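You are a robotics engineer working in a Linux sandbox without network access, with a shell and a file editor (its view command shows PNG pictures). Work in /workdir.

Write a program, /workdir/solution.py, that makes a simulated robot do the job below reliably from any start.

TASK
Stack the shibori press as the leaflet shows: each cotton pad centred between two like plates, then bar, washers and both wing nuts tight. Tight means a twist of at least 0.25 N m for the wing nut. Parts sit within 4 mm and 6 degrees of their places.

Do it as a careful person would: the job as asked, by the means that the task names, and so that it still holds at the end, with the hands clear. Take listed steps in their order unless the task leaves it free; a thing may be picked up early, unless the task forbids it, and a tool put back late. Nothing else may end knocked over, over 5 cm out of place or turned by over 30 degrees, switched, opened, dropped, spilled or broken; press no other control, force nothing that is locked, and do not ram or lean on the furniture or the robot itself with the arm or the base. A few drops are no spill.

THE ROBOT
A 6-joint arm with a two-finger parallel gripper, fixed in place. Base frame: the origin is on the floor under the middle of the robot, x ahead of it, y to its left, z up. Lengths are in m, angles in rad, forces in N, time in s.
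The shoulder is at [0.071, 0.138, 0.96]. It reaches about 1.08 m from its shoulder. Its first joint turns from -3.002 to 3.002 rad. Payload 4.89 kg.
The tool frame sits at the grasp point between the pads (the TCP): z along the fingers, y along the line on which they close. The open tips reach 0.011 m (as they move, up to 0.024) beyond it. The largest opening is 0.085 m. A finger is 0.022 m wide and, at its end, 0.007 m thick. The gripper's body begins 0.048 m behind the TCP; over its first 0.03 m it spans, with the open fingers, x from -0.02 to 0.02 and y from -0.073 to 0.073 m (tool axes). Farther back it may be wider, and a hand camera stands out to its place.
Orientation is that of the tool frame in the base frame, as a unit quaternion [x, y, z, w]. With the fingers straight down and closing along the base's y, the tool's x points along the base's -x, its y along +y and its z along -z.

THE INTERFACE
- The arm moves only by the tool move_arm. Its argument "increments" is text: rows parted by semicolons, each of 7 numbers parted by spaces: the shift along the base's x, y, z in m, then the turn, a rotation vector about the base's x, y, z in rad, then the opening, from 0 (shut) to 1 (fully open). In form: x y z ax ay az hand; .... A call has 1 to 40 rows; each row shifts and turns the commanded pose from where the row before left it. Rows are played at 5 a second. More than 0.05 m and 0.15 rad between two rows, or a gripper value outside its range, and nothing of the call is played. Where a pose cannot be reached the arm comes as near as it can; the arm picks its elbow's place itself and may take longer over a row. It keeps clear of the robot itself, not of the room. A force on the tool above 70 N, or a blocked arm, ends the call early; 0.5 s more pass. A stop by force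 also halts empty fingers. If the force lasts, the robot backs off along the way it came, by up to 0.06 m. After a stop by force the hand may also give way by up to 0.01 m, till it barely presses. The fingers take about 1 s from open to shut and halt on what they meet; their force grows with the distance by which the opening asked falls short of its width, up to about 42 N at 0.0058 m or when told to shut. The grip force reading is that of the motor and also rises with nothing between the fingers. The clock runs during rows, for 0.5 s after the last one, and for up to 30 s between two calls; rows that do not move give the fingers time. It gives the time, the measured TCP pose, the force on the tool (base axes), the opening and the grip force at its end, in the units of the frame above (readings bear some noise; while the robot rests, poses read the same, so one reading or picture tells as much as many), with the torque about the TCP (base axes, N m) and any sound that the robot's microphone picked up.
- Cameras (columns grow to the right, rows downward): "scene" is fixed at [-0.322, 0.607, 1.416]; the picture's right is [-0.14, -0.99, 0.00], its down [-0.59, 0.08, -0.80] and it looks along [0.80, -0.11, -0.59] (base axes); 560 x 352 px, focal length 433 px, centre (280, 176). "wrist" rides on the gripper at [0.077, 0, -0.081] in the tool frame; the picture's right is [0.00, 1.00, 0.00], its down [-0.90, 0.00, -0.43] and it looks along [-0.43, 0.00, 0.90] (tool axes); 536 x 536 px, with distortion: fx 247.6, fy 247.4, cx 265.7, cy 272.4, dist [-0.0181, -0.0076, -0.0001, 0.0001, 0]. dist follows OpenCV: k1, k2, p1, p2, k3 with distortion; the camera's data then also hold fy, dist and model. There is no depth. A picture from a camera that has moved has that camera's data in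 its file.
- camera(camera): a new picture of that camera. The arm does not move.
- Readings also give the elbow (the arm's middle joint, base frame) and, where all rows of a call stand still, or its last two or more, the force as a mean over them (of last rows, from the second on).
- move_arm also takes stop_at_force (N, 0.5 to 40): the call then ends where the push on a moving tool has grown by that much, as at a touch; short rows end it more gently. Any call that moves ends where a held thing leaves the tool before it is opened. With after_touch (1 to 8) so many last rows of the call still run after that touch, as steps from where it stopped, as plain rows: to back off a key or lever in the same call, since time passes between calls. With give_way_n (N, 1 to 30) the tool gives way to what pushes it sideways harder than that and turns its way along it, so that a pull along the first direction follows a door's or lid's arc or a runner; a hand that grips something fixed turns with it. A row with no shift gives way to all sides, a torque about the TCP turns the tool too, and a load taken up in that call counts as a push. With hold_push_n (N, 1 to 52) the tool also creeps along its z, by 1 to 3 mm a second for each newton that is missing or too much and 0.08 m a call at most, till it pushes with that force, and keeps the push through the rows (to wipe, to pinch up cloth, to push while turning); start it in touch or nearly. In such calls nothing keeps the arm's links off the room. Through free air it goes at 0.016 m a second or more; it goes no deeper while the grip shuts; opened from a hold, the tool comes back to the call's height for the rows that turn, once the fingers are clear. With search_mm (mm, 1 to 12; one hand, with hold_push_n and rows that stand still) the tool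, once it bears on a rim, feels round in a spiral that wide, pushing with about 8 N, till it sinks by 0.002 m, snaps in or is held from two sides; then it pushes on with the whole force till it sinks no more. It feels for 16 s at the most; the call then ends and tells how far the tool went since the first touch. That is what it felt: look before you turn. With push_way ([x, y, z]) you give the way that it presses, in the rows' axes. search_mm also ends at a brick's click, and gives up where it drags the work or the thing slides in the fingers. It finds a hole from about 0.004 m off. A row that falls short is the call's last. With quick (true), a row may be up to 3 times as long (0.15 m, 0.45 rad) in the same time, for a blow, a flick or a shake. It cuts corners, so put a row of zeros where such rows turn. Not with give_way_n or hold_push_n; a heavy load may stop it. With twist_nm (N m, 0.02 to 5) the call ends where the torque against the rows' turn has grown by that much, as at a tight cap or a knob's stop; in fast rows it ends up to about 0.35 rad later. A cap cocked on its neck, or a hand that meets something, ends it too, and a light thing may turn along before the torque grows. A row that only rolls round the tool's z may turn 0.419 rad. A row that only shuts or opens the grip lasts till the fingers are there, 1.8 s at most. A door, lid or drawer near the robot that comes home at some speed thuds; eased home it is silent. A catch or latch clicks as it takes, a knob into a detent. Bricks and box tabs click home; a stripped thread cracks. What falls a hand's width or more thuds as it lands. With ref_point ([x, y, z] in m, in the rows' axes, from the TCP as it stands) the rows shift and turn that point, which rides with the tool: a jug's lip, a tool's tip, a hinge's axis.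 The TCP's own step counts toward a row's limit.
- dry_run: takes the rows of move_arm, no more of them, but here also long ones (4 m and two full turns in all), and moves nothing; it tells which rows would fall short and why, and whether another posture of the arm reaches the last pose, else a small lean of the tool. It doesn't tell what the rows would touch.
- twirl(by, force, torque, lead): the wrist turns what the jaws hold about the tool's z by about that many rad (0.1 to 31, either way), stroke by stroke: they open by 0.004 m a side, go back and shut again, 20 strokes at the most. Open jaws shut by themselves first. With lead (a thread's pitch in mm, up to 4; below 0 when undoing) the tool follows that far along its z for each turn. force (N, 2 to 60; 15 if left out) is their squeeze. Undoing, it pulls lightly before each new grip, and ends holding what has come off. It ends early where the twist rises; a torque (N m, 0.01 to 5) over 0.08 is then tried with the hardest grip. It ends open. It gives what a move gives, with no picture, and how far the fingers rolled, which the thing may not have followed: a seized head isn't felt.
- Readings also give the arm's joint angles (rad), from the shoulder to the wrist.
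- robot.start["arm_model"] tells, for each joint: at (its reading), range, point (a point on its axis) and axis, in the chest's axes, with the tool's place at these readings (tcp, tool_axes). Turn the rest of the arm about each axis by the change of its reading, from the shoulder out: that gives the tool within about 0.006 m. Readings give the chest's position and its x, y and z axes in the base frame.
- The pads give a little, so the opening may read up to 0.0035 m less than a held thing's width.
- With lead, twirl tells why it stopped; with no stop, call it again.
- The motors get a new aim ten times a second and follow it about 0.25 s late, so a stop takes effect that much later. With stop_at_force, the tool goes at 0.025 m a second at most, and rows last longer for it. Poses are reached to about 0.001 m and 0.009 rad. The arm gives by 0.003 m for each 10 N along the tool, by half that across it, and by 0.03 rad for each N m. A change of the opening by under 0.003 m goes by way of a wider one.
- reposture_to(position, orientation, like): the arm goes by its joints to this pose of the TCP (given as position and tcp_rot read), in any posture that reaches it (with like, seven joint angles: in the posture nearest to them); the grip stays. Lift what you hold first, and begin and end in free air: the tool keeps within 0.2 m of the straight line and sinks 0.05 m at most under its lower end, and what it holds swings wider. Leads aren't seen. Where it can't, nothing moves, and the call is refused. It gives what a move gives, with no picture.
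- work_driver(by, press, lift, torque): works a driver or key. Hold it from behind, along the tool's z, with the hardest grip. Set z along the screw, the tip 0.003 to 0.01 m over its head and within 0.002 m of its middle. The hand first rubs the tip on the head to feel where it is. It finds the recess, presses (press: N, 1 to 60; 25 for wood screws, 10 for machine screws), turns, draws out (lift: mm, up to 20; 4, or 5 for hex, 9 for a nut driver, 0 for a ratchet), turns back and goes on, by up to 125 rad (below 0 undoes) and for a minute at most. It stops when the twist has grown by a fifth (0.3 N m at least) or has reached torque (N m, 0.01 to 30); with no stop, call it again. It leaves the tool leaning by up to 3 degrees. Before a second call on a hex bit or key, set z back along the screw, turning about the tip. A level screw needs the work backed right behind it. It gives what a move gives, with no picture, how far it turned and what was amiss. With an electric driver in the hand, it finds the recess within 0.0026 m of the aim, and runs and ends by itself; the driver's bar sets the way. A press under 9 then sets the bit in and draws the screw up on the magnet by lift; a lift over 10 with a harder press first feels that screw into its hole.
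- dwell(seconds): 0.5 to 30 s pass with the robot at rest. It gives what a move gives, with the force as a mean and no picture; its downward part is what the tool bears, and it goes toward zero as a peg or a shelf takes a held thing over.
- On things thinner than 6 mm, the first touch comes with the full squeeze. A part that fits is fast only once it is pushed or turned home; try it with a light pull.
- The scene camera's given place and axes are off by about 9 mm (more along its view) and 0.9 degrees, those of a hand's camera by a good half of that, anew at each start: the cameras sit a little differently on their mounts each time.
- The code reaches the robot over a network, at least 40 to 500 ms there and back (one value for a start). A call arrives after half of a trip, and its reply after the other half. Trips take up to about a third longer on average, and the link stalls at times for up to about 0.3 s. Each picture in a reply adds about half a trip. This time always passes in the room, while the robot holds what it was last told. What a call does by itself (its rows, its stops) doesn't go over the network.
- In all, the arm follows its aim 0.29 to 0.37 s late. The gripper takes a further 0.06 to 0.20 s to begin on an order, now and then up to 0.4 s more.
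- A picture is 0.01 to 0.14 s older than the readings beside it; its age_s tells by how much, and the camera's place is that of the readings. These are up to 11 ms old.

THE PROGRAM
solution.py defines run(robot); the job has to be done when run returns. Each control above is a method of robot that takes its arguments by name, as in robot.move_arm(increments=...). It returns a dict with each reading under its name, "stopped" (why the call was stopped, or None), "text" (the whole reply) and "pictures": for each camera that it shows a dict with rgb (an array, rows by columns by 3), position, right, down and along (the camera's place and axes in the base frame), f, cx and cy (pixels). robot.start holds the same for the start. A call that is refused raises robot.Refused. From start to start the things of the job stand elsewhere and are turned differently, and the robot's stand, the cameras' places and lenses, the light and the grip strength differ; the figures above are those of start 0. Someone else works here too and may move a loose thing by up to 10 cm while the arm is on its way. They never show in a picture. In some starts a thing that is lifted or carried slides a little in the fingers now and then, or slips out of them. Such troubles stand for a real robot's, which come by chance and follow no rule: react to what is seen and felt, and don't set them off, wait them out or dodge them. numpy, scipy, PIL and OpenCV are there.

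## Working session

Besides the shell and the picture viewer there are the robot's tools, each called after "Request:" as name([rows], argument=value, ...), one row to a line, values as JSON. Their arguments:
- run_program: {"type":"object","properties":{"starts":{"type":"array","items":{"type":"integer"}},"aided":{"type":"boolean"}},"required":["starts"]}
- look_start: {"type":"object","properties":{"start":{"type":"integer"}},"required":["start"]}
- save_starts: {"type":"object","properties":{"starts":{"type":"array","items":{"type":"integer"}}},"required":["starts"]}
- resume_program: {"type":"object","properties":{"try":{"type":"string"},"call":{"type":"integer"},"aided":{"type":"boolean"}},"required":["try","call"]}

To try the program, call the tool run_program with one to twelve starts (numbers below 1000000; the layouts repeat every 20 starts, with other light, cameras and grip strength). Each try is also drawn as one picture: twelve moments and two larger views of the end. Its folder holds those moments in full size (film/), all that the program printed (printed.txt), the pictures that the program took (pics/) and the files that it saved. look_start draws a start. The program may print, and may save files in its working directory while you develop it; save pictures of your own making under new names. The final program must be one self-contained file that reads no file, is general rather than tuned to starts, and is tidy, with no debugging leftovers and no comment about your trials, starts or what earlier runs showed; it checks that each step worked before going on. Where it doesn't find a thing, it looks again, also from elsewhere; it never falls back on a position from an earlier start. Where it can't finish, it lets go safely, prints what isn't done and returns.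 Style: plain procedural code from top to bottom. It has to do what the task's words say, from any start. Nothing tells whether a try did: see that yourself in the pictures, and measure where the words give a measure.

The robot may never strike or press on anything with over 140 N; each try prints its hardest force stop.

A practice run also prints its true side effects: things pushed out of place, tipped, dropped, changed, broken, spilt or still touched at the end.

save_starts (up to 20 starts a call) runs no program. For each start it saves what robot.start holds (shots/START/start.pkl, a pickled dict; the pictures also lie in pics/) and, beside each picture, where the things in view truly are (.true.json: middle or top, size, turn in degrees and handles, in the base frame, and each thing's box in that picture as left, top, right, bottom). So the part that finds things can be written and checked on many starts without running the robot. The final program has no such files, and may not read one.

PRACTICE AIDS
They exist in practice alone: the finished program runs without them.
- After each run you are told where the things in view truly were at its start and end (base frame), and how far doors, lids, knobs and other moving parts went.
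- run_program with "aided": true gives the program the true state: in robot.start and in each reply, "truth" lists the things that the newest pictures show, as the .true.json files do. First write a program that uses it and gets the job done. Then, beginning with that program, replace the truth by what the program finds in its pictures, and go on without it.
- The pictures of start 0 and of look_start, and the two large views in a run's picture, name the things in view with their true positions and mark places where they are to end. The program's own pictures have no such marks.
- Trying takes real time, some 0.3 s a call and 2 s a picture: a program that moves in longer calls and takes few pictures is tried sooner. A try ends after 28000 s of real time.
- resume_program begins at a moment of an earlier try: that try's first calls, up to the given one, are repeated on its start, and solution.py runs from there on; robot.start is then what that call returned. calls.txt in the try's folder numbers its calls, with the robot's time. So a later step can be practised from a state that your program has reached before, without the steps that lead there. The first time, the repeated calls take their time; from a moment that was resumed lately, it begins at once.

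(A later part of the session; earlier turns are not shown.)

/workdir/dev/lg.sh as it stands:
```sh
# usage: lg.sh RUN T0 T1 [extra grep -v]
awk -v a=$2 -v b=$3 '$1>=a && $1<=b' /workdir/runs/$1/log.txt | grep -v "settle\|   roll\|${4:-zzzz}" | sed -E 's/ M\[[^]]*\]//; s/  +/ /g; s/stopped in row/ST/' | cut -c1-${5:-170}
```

View /workdir/dev/a.png

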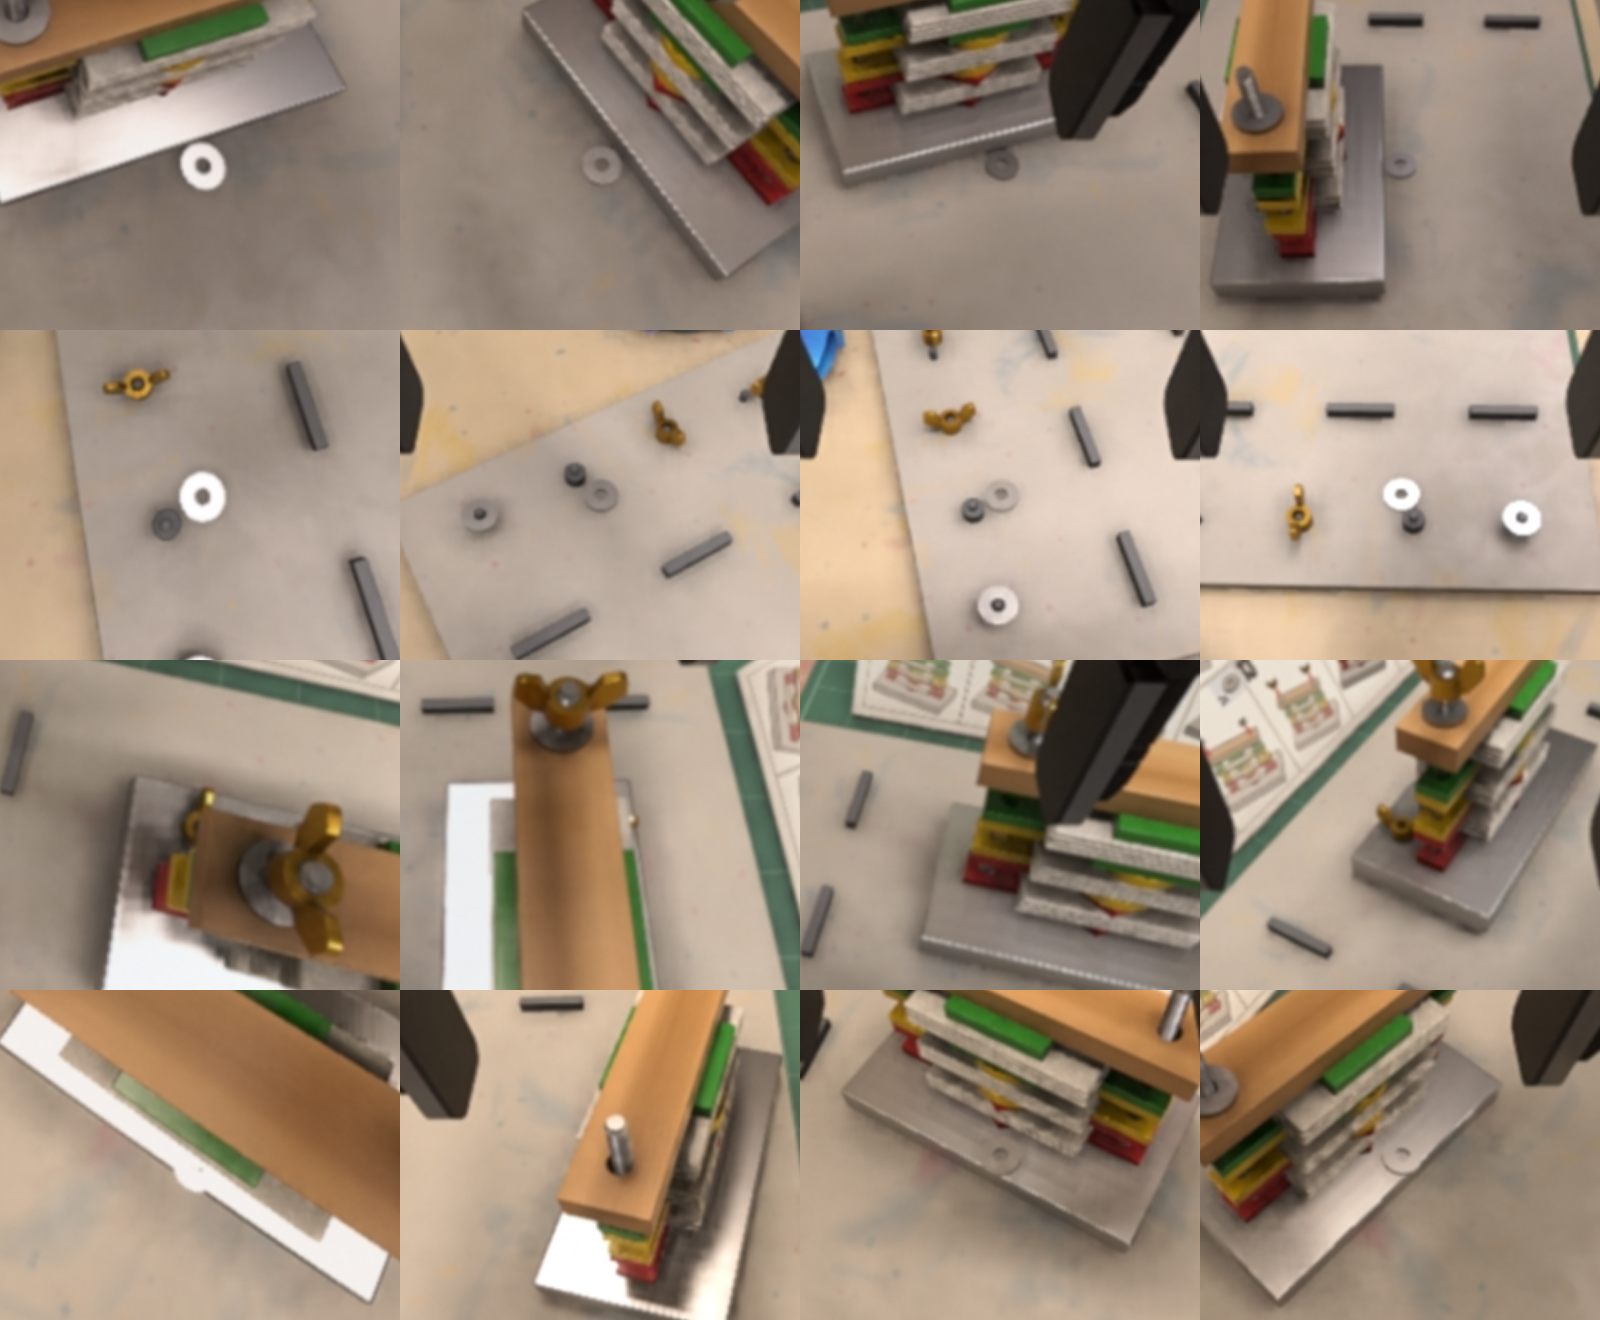

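```bash
cd /workdir; grep -h "SHORT\|STOP" runs/029_*/log.txt | cut -c1-160; echo 62; grep -B6 -A5 "drag" runs/029_start62/log.txt | grep -v "pic\|settle" | sed -E 's/ M\[[^]]*\]//; s/  +/ /g' | cut -c1-150; echo 64; sh dev/lg.sh 029_start64 150 420 "conf\|pic\|lumps\|pad" 150 | head -30; echo 69;  sh dev/lg.sh 029_start69 969 1400 "conf\|pic\|lumps\|pad_in\|lower\|entered\|held" 150 | head -40
```

```text
 665.3    STOP stopped in row 9: the held thing left the tool; the commanded pose is now the measured one
 306.9    STOP stopped in row 8: the held thing left the tool; the commanded pose is now the measured one
1640.3    STOP stopped in row 15: the held thing left the tool; the commanded pose is now the measured one
1994.5    SHORT ["row 11 (row 11: the arm would meet the robot's body; short by 0.008 m and 0.07 rad)"]
1996.5    SHORT ["row 2 (row 2: the arm would meet the robot's body; short by 0.011 m and 0.122 rad)"]
62
 455.8 PADS [ 1. -1.] -0.0 s0.75
 455.8 check_pads True 4
 455.8 clearest 276 None
 455.8 way_out [-37.2 -30.4 0. ]
 455.8 clearest 200 (0, array([623.7, 420.6, 785.7]), array([ 0., 0., -100.]))
 476.2 lower True p[623.8 421.7 786.8] F[ 1.3 -0.1 0.8] gap0.0 stopped in row 6: the force on the tool changed by as much a
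 488.1 drag None p[585.9 391.2 804.7] F[-0.4 0.2 0. ] gap0.0 
 488.1 shift_aside None p[585.9 391.2 804.7] F[-0.4 0.2 0. ] gap0.0 
64
 152.7 DROPPED 0 f0.78 [439.6 383.6 954.9]
 152.7 PLACE FAILED 0 p[439.6 383.6 954.9] F[ 0. 0.4 -0.2] gap0.2 z-goal 161.4
 171.3 EXAMINE red [439.6 383.6 954.9] 14 red(360.4 356.4 753.6 y-50.0 t3.1 s0.86) []
 171.3 clearest 214 (38, array([333.6, 388.4, 780.5]), array([ 0., 0., -100.]))
 241.0 lower True p[317.7 447.9 787.5] F[1.6 0.4 1.6] gap22.0 ST 15: the force on the tool changed by as much 
 243.1 set_aside None p[317.7 447.9 787.4] F[ 0.6 -0.2 -0.2] gap46.8 
 243.1 shift_aside None p[317.7 447.9 787.4] F[ 0.6 -0.2 -0.2] gap46.8 
 265.1 EXAMINE red [318.9 448. 954.3] 18 red(287.2 477.2 758.1 y-45.1 t0.0 s0.89) []
 306.9 STOP ST 8: the held thing left the tool; the commanded pose is now the measured one
 306.9 PLACE FAILED 0 p[352.7 434.7 954.6] F[1.1 0.4 0. ] gap2.8 ST 8: the held thing left the tool; the commande z-goal 160.7
 326.2 EXAMINE red [350.4 436.4 954.5] 23 red(369.3 451.5 763.5 y-48.9 t10.2 s0.87) []
 371.1 held [-0.5 -0.1 22.4] rot[ 0.3 -0.4 -33. ] s0.93
 380.5 lower False p[478.4 359.3 915.3] F[ 0.3 -1.1 -0.6] gap48.8 
 380.5 entered p[478.4 359.3 915.3] F[ 0.3 -1.1 -0.6] gap48.8 
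 391.0 lower True p[478.5 358.3 794.9] F[-0.3 0.4 0.4] gap48.8 ST 2: the force on the tool changed by as much a
 391.0 place 0 p[478.5 358.3 794.9] F[-0.3 0.4 0.4] gap48.8 ST 2: the force on the tool changed by as much a z-goal 1.4
 400.6 inspect 0 red(479.0 358.5 771.1 y-44.7 t0.0 s1.06) (array([ 0.4, 0.1, -0. ]), True)
69
 969.5 DROPPED 6 f0.34 [398.9 486.6 952.5]
 969.5 PLACE FAILED 6 p[398.9 486.6 952.5] F[ 0. -1.1 1.1] gap0.1 z-goal 100.7
 989.5 EXAMINE green [398.8 486.4 953.4] 76 green(400.4 485.5 755.1 y72.6 t7.9 s0.80) []
1017.1 PADS [0.1 1. ] 1.9 s0.51 [-1.3 2.7] -1.5 s0.68
1080.6 set_aside None p[631.3 200.1 779.1] F[ 0.3 -0.2 0.5] gap81.4 
1097.0 inspect 5 None None
1115.0 EXAMINE yellow [631.6 198.9 951.8] 92 yellow(631.8 199.9 757.5 y-44.8 t0.0 s0.86) []
1115.0 take_off 5
1141.5 EXAMINE pad [543.7 445.2 748.5] 96 pad(544.9 448.0 808.5 y-53.6 t0.0 s0.70) ['pad(544.9 448.0 808.8 y-53.8 t0.6 s0.71)']
1141.5 check_pads False 4
1194.2 place 4 p[544.2 444.5 830.3] F[-0.1 0.2 1.6] gap56.1 ST 3: the force on the tool changed by as much a z-goal -0.1
1206.3 inspect 4 pad(543.8 444.9 808.5 y-52.3 t0.0 s0.93) (array([ 0.3, -0.1, -0. ]), True)
1260.5 place 5 p[543.2 445. 844. ] F[-0.8 -0.1 1.3] gap56.3 ST 25: the force on the tool changed by as much z-goal -0.1
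1267.8 inspect 5 yellow(543.4 445.4 822.5 y128.2 t0.0 s0.96) (array([-0.4, -0.1, -0. ]), True)
1267.8 clearest 416 (38, array([388.2, 445.1, 775.8]), array([ 0., 0., -100.]))
1317.5 set_aside None p[347.7 478.7 784. ] F[-0.1 -1.2 0.1] gap47.5 
1317.5 shift_aside None p[347.7 478.7 784. ] F[-0.1 -1.2 0.1] gap47.5 
1337.8 EXAMINE green [344.8 475.8 952.5] 107 green(321.7 512.1 757.5 y-46.1 t0.0 s0.81) []
1367.4 PADS [0.4 1. ] -0.4 s0.56 [0.2 0.1] -0.3 s0.68
1367.4 check_pads True 6
```

```bash
cd /workdir; ls; ls dev runs | head -100; wc -l dev/main.py; cat dev/build.sh dev/dropbuild.sh
```

```text
dev
pics
runs
shots
solution.py
start0
dev:
a.png
all.txt
b.png
b1.py
b2.py
b3.py
b4.py
build.sh
chk.py
col.py
core.py
drop.py
dropbuild.sh
e1.py
e10.py
e11.py
e2.py
e3.py
e4.py
e5.py
e6.py
e7.py
e8.py
e9.py
ed.py
exp.py
lg.sh
lib0.py
m0.png
m1.png
main.py
main_v1.py
main_v2.py
main_v3.py
main_v4.py
main_v5.py
mont.py
motion.py
mounts.pkl
off.py
resume.py
sc.py
t1.py
t10.py
t11.py
t12.py
t13.py
t14.py
t15.py
t16.py
t17.py
t18.py
t19.pkl
t19.py
t19b.py
t2.py
t20.py
t21.py
t22.py
t23.py
t24.py
t25.py
t26.py
t27.py
t28.py
t3.py
t4.py
t5.py
t6.py
t7.py
t8.py
t9.py
tail.py
tl.py
u1.py
u2.py
u3.py
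u4.py
u5.py
util.py
vis0.py

runs:
002_start1
003_start3
004_start3
005_start3
006_start3
007_start3
008_start3
009_start3
010_start3
011_start0
011_start1
011_start10
011_start12
011_start13
011_start14
011_start19
1558 dev/main.py
cd /workdir; cat dev/main.py dev/tail.py > solution.py; python3 -c "import solution"
cd /workdir && (cat dev/main.py; echo; echo "$1"; cat dev/drop.py dev/tail.py) > solution.py && python3 -c "import solution"
```

```bash
cd /workdir; sed -n 1,520p dev/main.py
```

```text
"""Stacks the shibori press: plates and pads on the two rods, then bar, washers and wing nuts.

Every part is found and measured by fitting a model of its edges to the hand camera's pictures.
Lengths are in m, angles in rad. A thing's pose (p, R) is that of the middle of its underside.
"""
from functools import lru_cache
from itertools import product
from types import SimpleNamespace

import cv2
import numpy as np
from scipy import ndimage
from scipy.spatial import ConvexHull, cKDTree
from scipy.spatial.transform import Rotation

# The leaflet's order, from the bottom up: the part and its place along the press.
ROD = 0.07
ORDER = [('red', 0), ('pad', 0), ('red', 0), ('yellow', 0), ('pad', 0), ('yellow', 0),
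         ('green', 0), ('pad', 0), ('green', 0), ('bar', 0),
         ('washer', -ROD), ('washer', ROD), ('nut', -ROD), ('nut', ROD)]
PLATES = ('red', 'yellow', 'green')
PLATE_LENGTH = 0.17        # as it looks from afar, with its thickness
REST_HEIGHT = 0.009        # of the rests that plates and washers are laid out on
BOARD_HEIGHT = 0.005       # over the table
SLAB_HEIGHT = 0.022
ROD_HEIGHT = 0.15
THREAD_START = 0.014       # a nut slides this far down a rod before its thread takes
LEAD = 0.00125 / (2 * np.pi)   # of the thread, in m per rad
HUB = 0.016                # a wing nut's diameter without its wings
SNUG = 0.2                 # the twist that ends a nut's free run, in N m
STAGES = (0.07, 0.15, 0.5)     # the twists that the nuts are tightened to, one after the other
COMPLIANCE = 0.00015       # of the arm, sideways, in m per N
FULL_GAP = 0.0853
FINGER = 0.011             # half a finger's width
STEEP = 0.35               # a part that is tilted more is laid flat before it is stacked
TOPPLE = 0.7               # a part that is let go at a greater tilt falls over
CARRY_HEIGHT = 0.205       # of the tool over the bench

# How far a fit may shift (x, y, z) and turn (about x, y, z) a thing.
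FLAT = [0.05, 0.05, 1e-5, 1e-5, 1e-5, 1.0]
LEVEL = [0.05, 0.05, 0.02, 1e-5, 1e-5, 1.0]
LOOSE = [0.05, 0.05, 0.02, 0.1, 0.1, 1.0]
FREE = [0.05, 0.05, 0.02, 0.6, 0.6, 1.0]

UP = np.array([0.0, 0.0, 1.0])
DOWN = np.diag([-1.0, 1.0, -1.0])

arm = SimpleNamespace()    # the robot, its last readings and what it holds
room = SimpleNamespace()   # what has been seen so far


# ---------------------------------------------------------------- geometry

def turn(vector):
    return Rotation.from_rotvec(vector).as_matrix()


def rotvec(R):
    return Rotation.from_matrix(R).as_rotvec()


def wrap(angle, period=2 * np.pi):
    return (angle + period / 2) % period - period / 2


def heading(angle):
    return np.array([np.cos(angle), np.sin(angle), 0.0])


def yaw_of(R):
    return np.arctan2(R[1, 0] - R[0, 1], R[0, 0] + R[1, 1])


def tilt_of(R):
    return np.arccos(np.clip(R[2, 2], -1, 1))


def unit(v):
    return v / np.maximum(np.linalg.norm(v, axis=-1, keepdims=True), 1e-12)


def apart(a, b):
    """The level distance between two points."""
    return np.hypot(a[0] - b[0], a[1] - b[1])


def ring(radius, x=0.0, corners=32):
    a = (np.arange(corners) + 0.5) * 2 * np.pi / corners
    return np.stack([x + radius * np.cos(a), radius * np.sin(a)], 1)


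def oblong(length, width, x=0.0):
    return np.array([[1, 1], [-1, 1], [-1, -1], [1, -1]]) * [length / 2, width / 2] + [x, 0]


def prism(outline, low, high):
    return np.array([[x, y, z] for z in (low, high) for x, y in outline])


def faces(corners):
    """The planes (normal, offset) that bound a convex solid."""
    return np.unique(ConvexHull(corners).equations.round(7) + 0.0, axis=0)


def posed(planes, p, R):
    normals = planes[:, :3] @ R.T
    return np.c_[normals, planes[:, 3] - normals @ p]


def outside(planes, points):
    """About how far each point lies outside a convex solid."""
    return (points @ planes[:, :3].T + planes[:, 3]).max(1)


def hidden(planes, points, eye):
    """Which points a convex solid hides from the eye."""
    a = points @ planes[:, :3].T + planes[:, 3]
    b = planes[:, :3] @ eye + planes[:, 3]
    t = a / np.where(a == b, 1e-12, a - b)
    enter = np.where(a > 0, np.where(b > 0, 2.0, t), 0.0).max(1)
    leave = np.where((b > 0) & (a <= 0), t, 1.0).min(1)
    return enter < leave


# ---------------------------------------------------------------- the parts and the hand

def model(solids, holes, top, spacing=0.003, **facts):
    """Samples the edges of a part made of convex solids, with round holes in its top face."""
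    planes = [faces(solid) for solid in solids]
    rows = []
    for k, corners in enumerate(solids):
        hull = ConvexHull(corners)
        for i, neighbours in enumerate(hull.neighbors):
            for j in neighbours[neighbours > i]:
                n1, n2 = hull.equations[[i, j], :3]
                a, b = corners[np.intersect1d(hull.simplices[i], hull.simplices[j])]
                count = int(np.ceil(np.linalg.norm(b - a) / spacing)) if n1 @ n2 < 0.9999 else 0
                rows += [[*(a + (s + 0.5) / count * (b - a)), *unit(b - a), *n1, *n2, k] for s in range(count)]
    for x, radius in holes:
        for a in np.arange(16) * np.pi / 8:
            rows.append([*([x, 0, top] + radius * heading(a)), *heading(a + np.pi / 2), *UP, *-heading(a), -1])
    rows = np.array(rows)
    for k, solid in enumerate(planes):
        rows = rows[np.isin(rows[:, 12], (k, -1)) | (outside(solid, rows[:, :3]) > 1e-4)]
    return SimpleNamespace(solids=solids, planes=planes, holes=holes, top=top, points=rows[:, :3],
                           tangents=rows[:, 3:6], normals=rows[:, 6:12].reshape(-1, 2, 3), owner=rows[:, 12],
                           radius=np.linalg.norm(np.vstack(solids), axis=1).max() + 0.002,
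                           small=np.abs(rows[:, :2]).max() < 0.03, **facts)


def plate(middle, **facts):
    solids = [prism(oblong(0.1657, 0.0217), 0.0004, 0.008), prism(middle, 0.0004, 0.008)]
    return model(solids, [(-ROD, 0.005), (ROD, 0.005)], 0.008, height=0.008, tips=0.001, enough=0.5, **facts)


# The solids follow the edges as they are seen, just inside the parts' bevels.
# colour: ranges of log(red / green), log(blue / green) and log(brightness), all against the board's grey.
# width, yaws, tips: the grip's opening, its turns against the part, the fingertips' height on the part.
# enough: the share of its edges that must show in the pictures.
WING = [(0.006, 0.0012), (0.013, 0.0045), (0.019, 0.0125), (0.0182, 0.02), (0.0114, 0.02), (0.006, 0.0105)]
WINGS = [np.array([[side * x, y, z] for x, z in WING for y in (-0.002, 0.002)]) for side in (-1, 1)]
RODS = [prism(ring(0.0038, x, 16), 0.0214, 0.1494) for x in (-ROD, ROD)]
KINDS = {
    'red': plate(np.array([[0.0447, 0], [0, 0.0288], [-0.0447, 0], [0, -0.0288]]), name='red diamond plate',
                 colour=((0.25, 2), (-0.3, 0.5), (-3, 0.5)), width=0.0488, yaws=(0.572, -0.572)),
    'yellow': plate(ring(0.0279, corners=48), name='yellow round plate',
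                    colour=((-0.25, 0.25), (-3, -0.3), (-0.5, 2)), width=0.056, yaws=(0,)),
    'green': plate(oblong(0.0517, 0.0517), name='green square plate',
                   colour=((-2, -0.2), (-2, -0.03), (-1.2, 1)), width=0.052, yaws=(0,)),
    'pad': model([prism(oblong(0.0993, 0.0553), 0, 0.0137)], [], 0.0137, name='cotton pad', height=0.014,
                 colour=((-0.2, 0.04), (-0.02, 0.25), (0.14, 2)), width=0.056, yaws=(0,), tips=0.002, enough=0.55),
    'bar': model([prism(oblong(0.1796, 0.0356), 0, 0.014)], [(-ROD, 0.005), (ROD, 0.005)], 0.014, name='bar',
                 height=0.014, colour=((0.09, 0.35), (-0.5, -0.11), (-0.8, 0.5)), width=0.036, yaws=(0,),
                 tips=0.002, enough=0.55),
    'washer': model([prism(ring(0.012), 0.0004, 0.003)], [(0, 0.0043)], 0.003, name='washer', height=0.003,
                    colour=((-0.2, 0.08), (-0.1, 0.3), (-0.9, 2)), width=0.024, yaws=np.arange(6) * np.pi / 6,
                    tips=-0.0005, enough=0.45),
    'nut': model([prism(ring(0.008, corners=24), 0, 0.01)] + WINGS, [(0, 0.0041)], 0.01, 0.0015, name='wing nut',
                 height=0.02, colour=((-0.08, 0.45), (-2, -0.25), (-1.6, 0.8)), width=0.039, yaws=(np.pi / 2,),
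                 tips=0.0105, enough=0.45),
    'base': model([prism(oblong(0.1992, 0.1092), 0, 0.0214)] + RODS, [], 0.0214, 0.004, name='press base',
                  colour=((-0.2, 0.06), (-0.03, 0.3), (-0.9, 2)), enough=0.35),
    'rods': model(RODS, [], 0.0214, enough=0.4),
    'rests': model([prism(oblong(0.006, 0.05, x), 0, REST_HEIGHT) for x in (-0.054, 0.054)], [], REST_HEIGHT),
    'leaflet': model([np.array([[x, y, z] for x in (-0.26, 0.26) for y, z in ((0.19, 0), (0.36, 0.25), (0.4, 0))])],
                     [], 0.25, 0.03),
}
ALIKE = {'pad': ('base',), 'nut': ('yellow', 'bar'), 'yellow': ('nut',)}   # other things of about the same colour


def thing(kind, p, R):
    return SimpleNamespace(kind=kind, p=np.array(p, float), R=R, support=0.0)


def swung(item, pivot, vector):
    Q = turn(vector)
    return thing(item.kind, pivot + Q @ (item.p - pivot), Q @ item.R)


def solids_of(item):
    return [posed(planes, item.p, item.R) for planes in KINDS[item.kind].planes]


def points_of(item):
    return item.p + KINDS[item.kind].points @ item.R.T


def tip_reach(gap):
    """How far the fingertips reach beyond the tool's point; they swing on arcs."""
    return 0.011 + 0.05715 * (np.sqrt(1 - (gap / 0.1143 - 0.11) ** 2) - 0.772)


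def hand_corners(gap):
    """The wrist, the camera, the box opposite it, the gripper's neck and body, and both fingers with their links."""
    tip, g, knuckles = tip_reach(gap), gap / 2, 0.062 + 0.14 * gap
    solids = [prism(oblong(0.09, 0.09), -0.3, -0.12), prism(oblong(0.038, 0.036, 0.08), -0.2, -0.078),
              prism(oblong(0.032, 0.032, -0.044), -0.2, -0.083),
              np.vstack([prism(oblong(0.078, 0.09), -0.12, -0.098), prism(oblong(0.04, 0.11), -0.08, -0.075)]),
              prism(oblong(0.04, 2 * knuckles), -0.075, -0.055)]
    finger = [(g, tip + 0.001), (g + 0.009, tip + 0.001), (g + 0.018, tip - 0.045), (g, tip - 0.045)]
    link = [(g, tip - 0.04), (g + 0.02, tip - 0.035), (g + 0.036, tip - 0.062), (knuckles, -0.07), (0, -0.07)]
    for outline, half in ((finger, 0.0125), (link, 0.021)):
        solids += [np.array([[x, side * y, z] for x in (-half, half) for y, z in outline]) for side in (-1, 1)]
    return solids


@lru_cache
def hand_faces(gap):
    return [faces(solid) for solid in hand_corners(gap)]


def hand_solids(gap, p, R):
    return [posed(planes, p, R) for planes in hand_faces(round(gap, 3))]


def surroundings():
    return [room.press, room.leaflet] + room.stack + room.loose + room.rests


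def clearance(gap, p, R, things):
    """How far the hand in that pose stays from the things."""
    points, corners = np.vstack([points_of(other) for other in things]), p + np.vstack(hand_corners(gap)) @ R.T
    return min([outside(planes, points).min() for planes in hand_solids(gap, p, R)]
               + [outside(planes, corners).min() for other in things for planes in solids_of(other)])


# ---------------------------------------------------------------- moving

def note(reading):
    arm.reading = reading
    arm.p = np.array(reading['position'])
    arm.R = Rotation.from_quat(reading['tcp_rot']).as_matrix()


def measure_arm(start):
    """Takes from the arm's model the lengths that bound its reach."""
    links = start['arm_model']
    points, across, along = np.array(links['point']), np.array(links['axis'][1]), np.array(links['tool_axes'][2])
    to_tool = np.array(links['tcp']) - points[5]
    arm.pivot = np.array(start['chest position']) + points[0]
    arm.stretch = sum(np.linalg.norm(np.cross(points[b] - points[a], across)) for a, b in ((1, 3), (3, 4))) - 0.004
    arm.side = (points[5] - points[0]) @ across
    arm.hand = to_tool @ along
    arm.knuckle = np.linalg.norm(np.cross(to_tool, along))


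def hand(yaw, lean=0.0):
    """The tool pointing down, with its camera looking towards yaw."""
    return turn(yaw * UP) @ turn([0, -lean, 0]) @ DOWN


def bearing(p):
    """The hand's yaw at which the wrist joint is in the middle of its range."""
    d = p - arm.pivot
    return np.arctan2(d[1], d[0]) - np.arcsin(min(1.0, arm.side / np.hypot(d[0], d[1])))


def wrist_turn(p, R):
    return wrap(yaw_of(R @ DOWN) - bearing(p))


def reachable(p, R):
    """Whether the upper arm and the forearm together are long enough for that pose."""
    wrist = p - arm.hand * R[:, 2]
    across = heading(bearing(wrist) + np.pi / 2)
    span = wrist - arm.knuckle * unit(np.cross(R[:, 2], across)) - arm.pivot
    return np.linalg.norm(np.cross(span, across)) < arm.stretch


def within_reach(p, R):
    p = np.array(p, float)
    inward = unit((arm.pivot - p) * [1, 1, 0])
    while not reachable(p, R) and apart(p, arm.pivot) > 0.3:
        p += 0.004 * inward
    return p


def play(steps, rest=0, **options):
    """Plays shifts and turns, then rests; False if something stopped the arm."""
    rows = [[*step, arm.gap / FULL_GAP] for step in [*steps] + [[0] * 6] * rest]
    for first in range(0, len(rows), 40):
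        text = '; '.join(' '.join('%.6f' % value for value in row) for row in rows[first:first + 40])
        note(arm.robot.move_arm(increments=text, **options))
        if arm.reading['stopped']:
            return False
    return True


def move(*poses, step=0.04, rest=1, **options):
    """Goes through the poses in straight lines, turning the way that keeps the wrist in its range."""
    p, R, steps = arm.p, arm.R, []
    for end, end_R in poses:
        begin = p
        yaws = [bearing(q) + wrist_turn(q, Q) for q, Q in ((p, R), (end, end_R))]
        leans = [rotvec(turn(-yaw * UP) @ Q @ DOWN) for yaw, Q in zip(yaws, (R, end_R))]
        swing = np.hypot(yaws[1] - yaws[0], np.linalg.norm(leans[1] - leans[0]))
        count = int(max(1, np.ceil(max(np.linalg.norm(end - begin) / step, swing / 0.135))))
        for s in np.arange(1, count + 1) / count:
            q = begin + s * (end - begin)
            Q = turn(np.interp(s, (0, 1), yaws) * UP) @ turn(leans[0] + s * (leans[1] - leans[0])) @ DOWN
            if swing > 0.2:
                q = within_reach(q, Q)
            rows = 1 + int(np.linalg.norm(q - p) / 0.048)
            steps += [np.r_[q - p, rotvec(Q @ R.T)] / rows] * rows
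            p, R = q, Q
    return play(steps, rest, **options)


def overhead(p, R):
    """The pose over p in which the hand, and what it holds, pass over the rods."""
    hanging = -(points_of(arm.held) @ R[2]).min() if arm.held else 0.0
    height = room.level + max(CARRY_HEIGHT, ROD_HEIGHT + hanging + 0.02)
    return within_reach([p[0], p[1], max(p[2], height)], R), R


def travel(p, R):
    """Goes up, across and, feeling its way, down to the pose; False if it did not get there."""
    p = within_reach(p, R)
    above = overhead(p, R)
    if not move(overhead(arm.p, arm.R), above, rest=2) or np.linalg.norm(arm.p - above[0]) > 0.02:
        return False
    if above[0][2] > p[2] + 0.001:
        move((p, R), step=0.005, rest=2, stop_at_force=8)
    return np.linalg.norm(arm.p - p) < 0.01


def settle(p, R, lever=0.02, tolerance=0.0005):
    """Trims the pose until points within lever of the tool are on their marks."""
    for _ in range(5):
        shift, swing = p - arm.p, rotvec(R @ arm.R.T)
        if np.hypot(*shift[:2]) + lever * abs(swing[2]) < tolerance and abs(shift[2]) < 0.0008:
            return
        if np.linalg.norm(shift) > 0.01 or np.linalg.norm(swing) > 0.1:
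            return
        play([0.6 * np.r_[shift, swing]], rest=1)


def lower(height, step, force):
    """Goes straight down to that height; True if the tool met something on the way."""
    drop = arm.p[2] - height
    count = int(np.ceil(drop / step))
    return count > 0 and not play([[0, 0, -drop / count, 0, 0, 0]] * count, stop_at_force=force)


def fingers(gap):
    arm.gap = min(gap, FULL_GAP)
    play([], rest=3)


def close_fingers():
    """Shuts the fingers a little at a time; False, with them open again, if they push against something fixed."""
    opening = arm.gap
    while arm.gap > max(arm.reading['finger_gap'] - 0.004, 0):
        fingers(max(arm.gap - 0.005, 0))
        if np.hypot(*arm.reading['contact_force'][:2]) > 9:
            fingers(opening)
            return False
    fingers(0)
    return True


def gripping(kind):
    return -0.005 < arm.reading['finger_gap'] - KINDS[kind].width < 0.003


def held_part():
    return thing(arm.held.kind, arm.p + arm.R @ arm.held.p, arm.R @ arm.held.R)


def let_go():
    """Opens a little, draws back and rises until the fingers are over the rods."""
    if arm.gap == 0:
        fingers(arm.reading['finger_gap'] + 0.012)
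    arm.held = None
    top = room.level + CARRY_HEIGHT
    if arm.p[2] < top:
        move((arm.p - min(0.03, top - arm.p[2]) * arm.R[:, 2], arm.R), step=0.008, rest=0)
        move(overhead(arm.p, arm.R), step=0.02)


# ---------------------------------------------------------------- pictures

def look(camera='wrist'):
    """A new picture, with what is needed to project into it."""
    reply = arm.robot.camera(camera=camera)
    picture = reply['pictures'][camera]
    return view_of(picture, camera == 'wrist')


def view_of(picture, on_hand):
    view = SimpleNamespace(
        image=cv2.GaussianBlur(picture['rgb'].astype(np.float32), (0, 0), 0.6), on_hand=on_hand,
        eye=np.array(picture['position']), axes=np.array([picture[k] for k in ('right', 'down', 'along')]).T,
        f=np.array([picture['f'], picture.get('fy', picture['f'])]), middle=np.array([picture['cx'], picture['cy']]),
        dist=picture.get('dist', np.zeros(5)), screens=[], held=None)
    view.grey = np.median(view.image, (0, 1))
    if on_hand:
        view.screens = hand_solids(arm.reading['finger_gap'], arm.p, arm.R)[4:]
        if arm.held:
            view.held = held_part()
        uv, seen = in_sight(view, bench_grid(room.centre, (0.37, 0.13), 0.01))
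        view.grey = np.median(sample(view, uv)[seen], 0) if seen.sum() > 30 else room.grey
    return view


def camera_of(view):
    """The camera's place and axes, corrected for how it really sits on the hand."""
    if not view.on_hand:
        return view.eye, view.axes
    return view.eye + view.axes @ room.mount[:3], view.axes @ turn(room.mount[3:])


def pixels(view, points):
    eye, axes = camera_of(view)
    d = (points - eye) @ axes
    x, y = [d[..., k] / np.maximum(d[..., 2], 1e-3) for k in (0, 1)]
    k1, k2, p1, p2, k3 = view.dist
    r2 = np.minimum(x * x + y * y, 3.0)
    gain = 1 + r2 * (k1 + r2 * (k2 + r2 * k3))
    return np.stack([x * gain + 2 * p1 * x * y + p2 * (r2 + 2 * x * x),
                     y * gain + 2 * p2 * x * y + p1 * (r2 + 2 * y * y)], -1) * view.f + view.middle


def sample(view, uv):
    uv = uv.astype(np.float32)
    return cv2.remap(view.image, uv[..., 0], uv[..., 1], cv2.INTER_CUBIC, borderMode=cv2.BORDER_REPLICATE)


def in_sight(view, points, item=None, others=()):
    """The pixels of points (of the item), and which of them neither the hand nor other things hide."""
    eye, _ = camera_of(view)
    uv = pixels(view, points)
    seen = (uv >= 6).all(-1) & (uv < np.array(view.image.shape[1::-1]) - 7).all(-1)
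    rays = unit(points - eye)
    lifted = points - 0.002 * rays
    for planes in view.screens:
        seen[seen] = ~hidden(planes - [0, 0, 0, 0.0005], lifted[seen], eye)
    for other in [other for other in (view.held, *others) if other and other is not item]:
        offset = other.p - eye
        near = seen & ((rays @ offset) ** 2 > offset @ offset - KINDS[other.kind].radius ** 2)
        for planes in solids_of(other) if near.any() else ():
            seen[near] &= ~hidden(planes - [0, 0, 0, 0.0005], lifted[near], eye)
    return uv, seen


def bench_grid(centre, half, cell):
    along, across = np.meshgrid(*[np.arange(-h, h, cell) for h in half])
    return centre + along[..., None] * heading(room.yaw) + across[..., None] * heading(room.yaw + np.pi / 2)


def likeness(kind, view, rgb):
    """From 0 to 1: how well colours suit that kind of part in redness, blueness and brightness."""
    tint = np.log((room.grey if view.on_hand else view.grey) + 10)
    r, g, b = np.moveaxis(np.log(np.maximum(rgb, 0) + 10) - tint, -1, 0)
    features = (r - g, b - g, g + tint[1] - np.log(view.grey[1] + 10))
    return np.array([np.clip(0.5 + np.minimum(x - low, high - x) / soft, 0, 1)
                     for x, (low, high), soft in zip(features, KINDS[kind].colour, (0.06, 0.06, 0.15))])


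# ---------------------------------------------------------------- fitting models to pictures

def visible_edges(view, item, others):
    """Points and directions of the item's outlines and creases that this view should show."""
    m = KINDS[item.kind]
    eye = (camera_of(view)[0] - item.p) @ item.R
    to_eye = unit(eye - m.points)
    facing = np.einsum('nij,nj->ni', m.normals, to_eye)
    front = facing > 0
    sharp = (m.normals[:, 0] * m.normals[:, 1]).sum(1) < 0.5
    keep = front.any(1) & (sharp | ~front.all(1)) & ((m.owner >= 0) | front[:, 0])
    for k, planes in enumerate(m.planes):
        keep &= ~((np.maximum(m.owner, 0) != k) & hidden(planes, m.points + 0.0003 * to_eye, eye))
    # The lower edge of a side that is only a pixel or two wide merges with its upper edge.
    narrow = facing.max(1) * m.top * view.f[0] / np.linalg.norm(eye - m.points, axis=1) < 3
    keep &= ~(narrow & (m.normals[:, :, 2].min(1) < -0.99))
    points = item.p + m.points[keep] @ item.R.T
    seen = in_sight(view, points, item, others)[1]
    return points[seen], m.tangents[keep][seen] @ item.R.T


def edge_offsets(view, points, tangents, reach):
    """Looks across each expected edge: its pixels per m of shift, the offset found, and a weight."""
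    uv = pixels(view, points)
    slope = np.stack([pixels(view, points + 1e-4 * axis) - uv for axis in np.eye(3)], 1) / 1e-4
    along = unit(np.einsum('nk,nkj->nj', tangents, slope))
    across = along[:, ::-1] * [1, -1]
    steps = np.arange(-reach - 1, reach + 1.01, 0.25)
    strips = [sample(view, (uv + k * along)[:, None] + steps[:, None] * across[:, None]) for k in (-1, 0, 1)]
    mean = sum(strips) / 3
    rise = np.linalg.norm(mean[:, 4:] - mean[:, :-4], axis=2)
    sideways = np.linalg.norm(strips[2] - strips[0], axis=2)[:, 3:-3] / 2
    a, b, c = rise[:, :-2], rise[:, 1:-1], rise[:, 2:]
    offset = steps[3:-3] + 0.125 * (a - c) / np.minimum(a - 2 * b + c, -1e-6)
    peak = (b >= a) & (b > c) & (b > 1.2 * sideways)
    offset = np.where(peak, offset, 0)
    strength = peak * b / (mean.mean((1, 2))[:, None] + 30)
    merit = strength ** 2.5 / (strength ** 2 + 0.04 ** 2) * np.exp(-0.5 * (offset / (0.6 * reach)) ** 2)
    best = np.arange(len(points)), merit.argmax(1)
    return np.einsum('nkj,nj->nk', slope, across), offset[best], strength[best] ** 2 / (strength[best] ** 2 + 0.06 ** 2)
```

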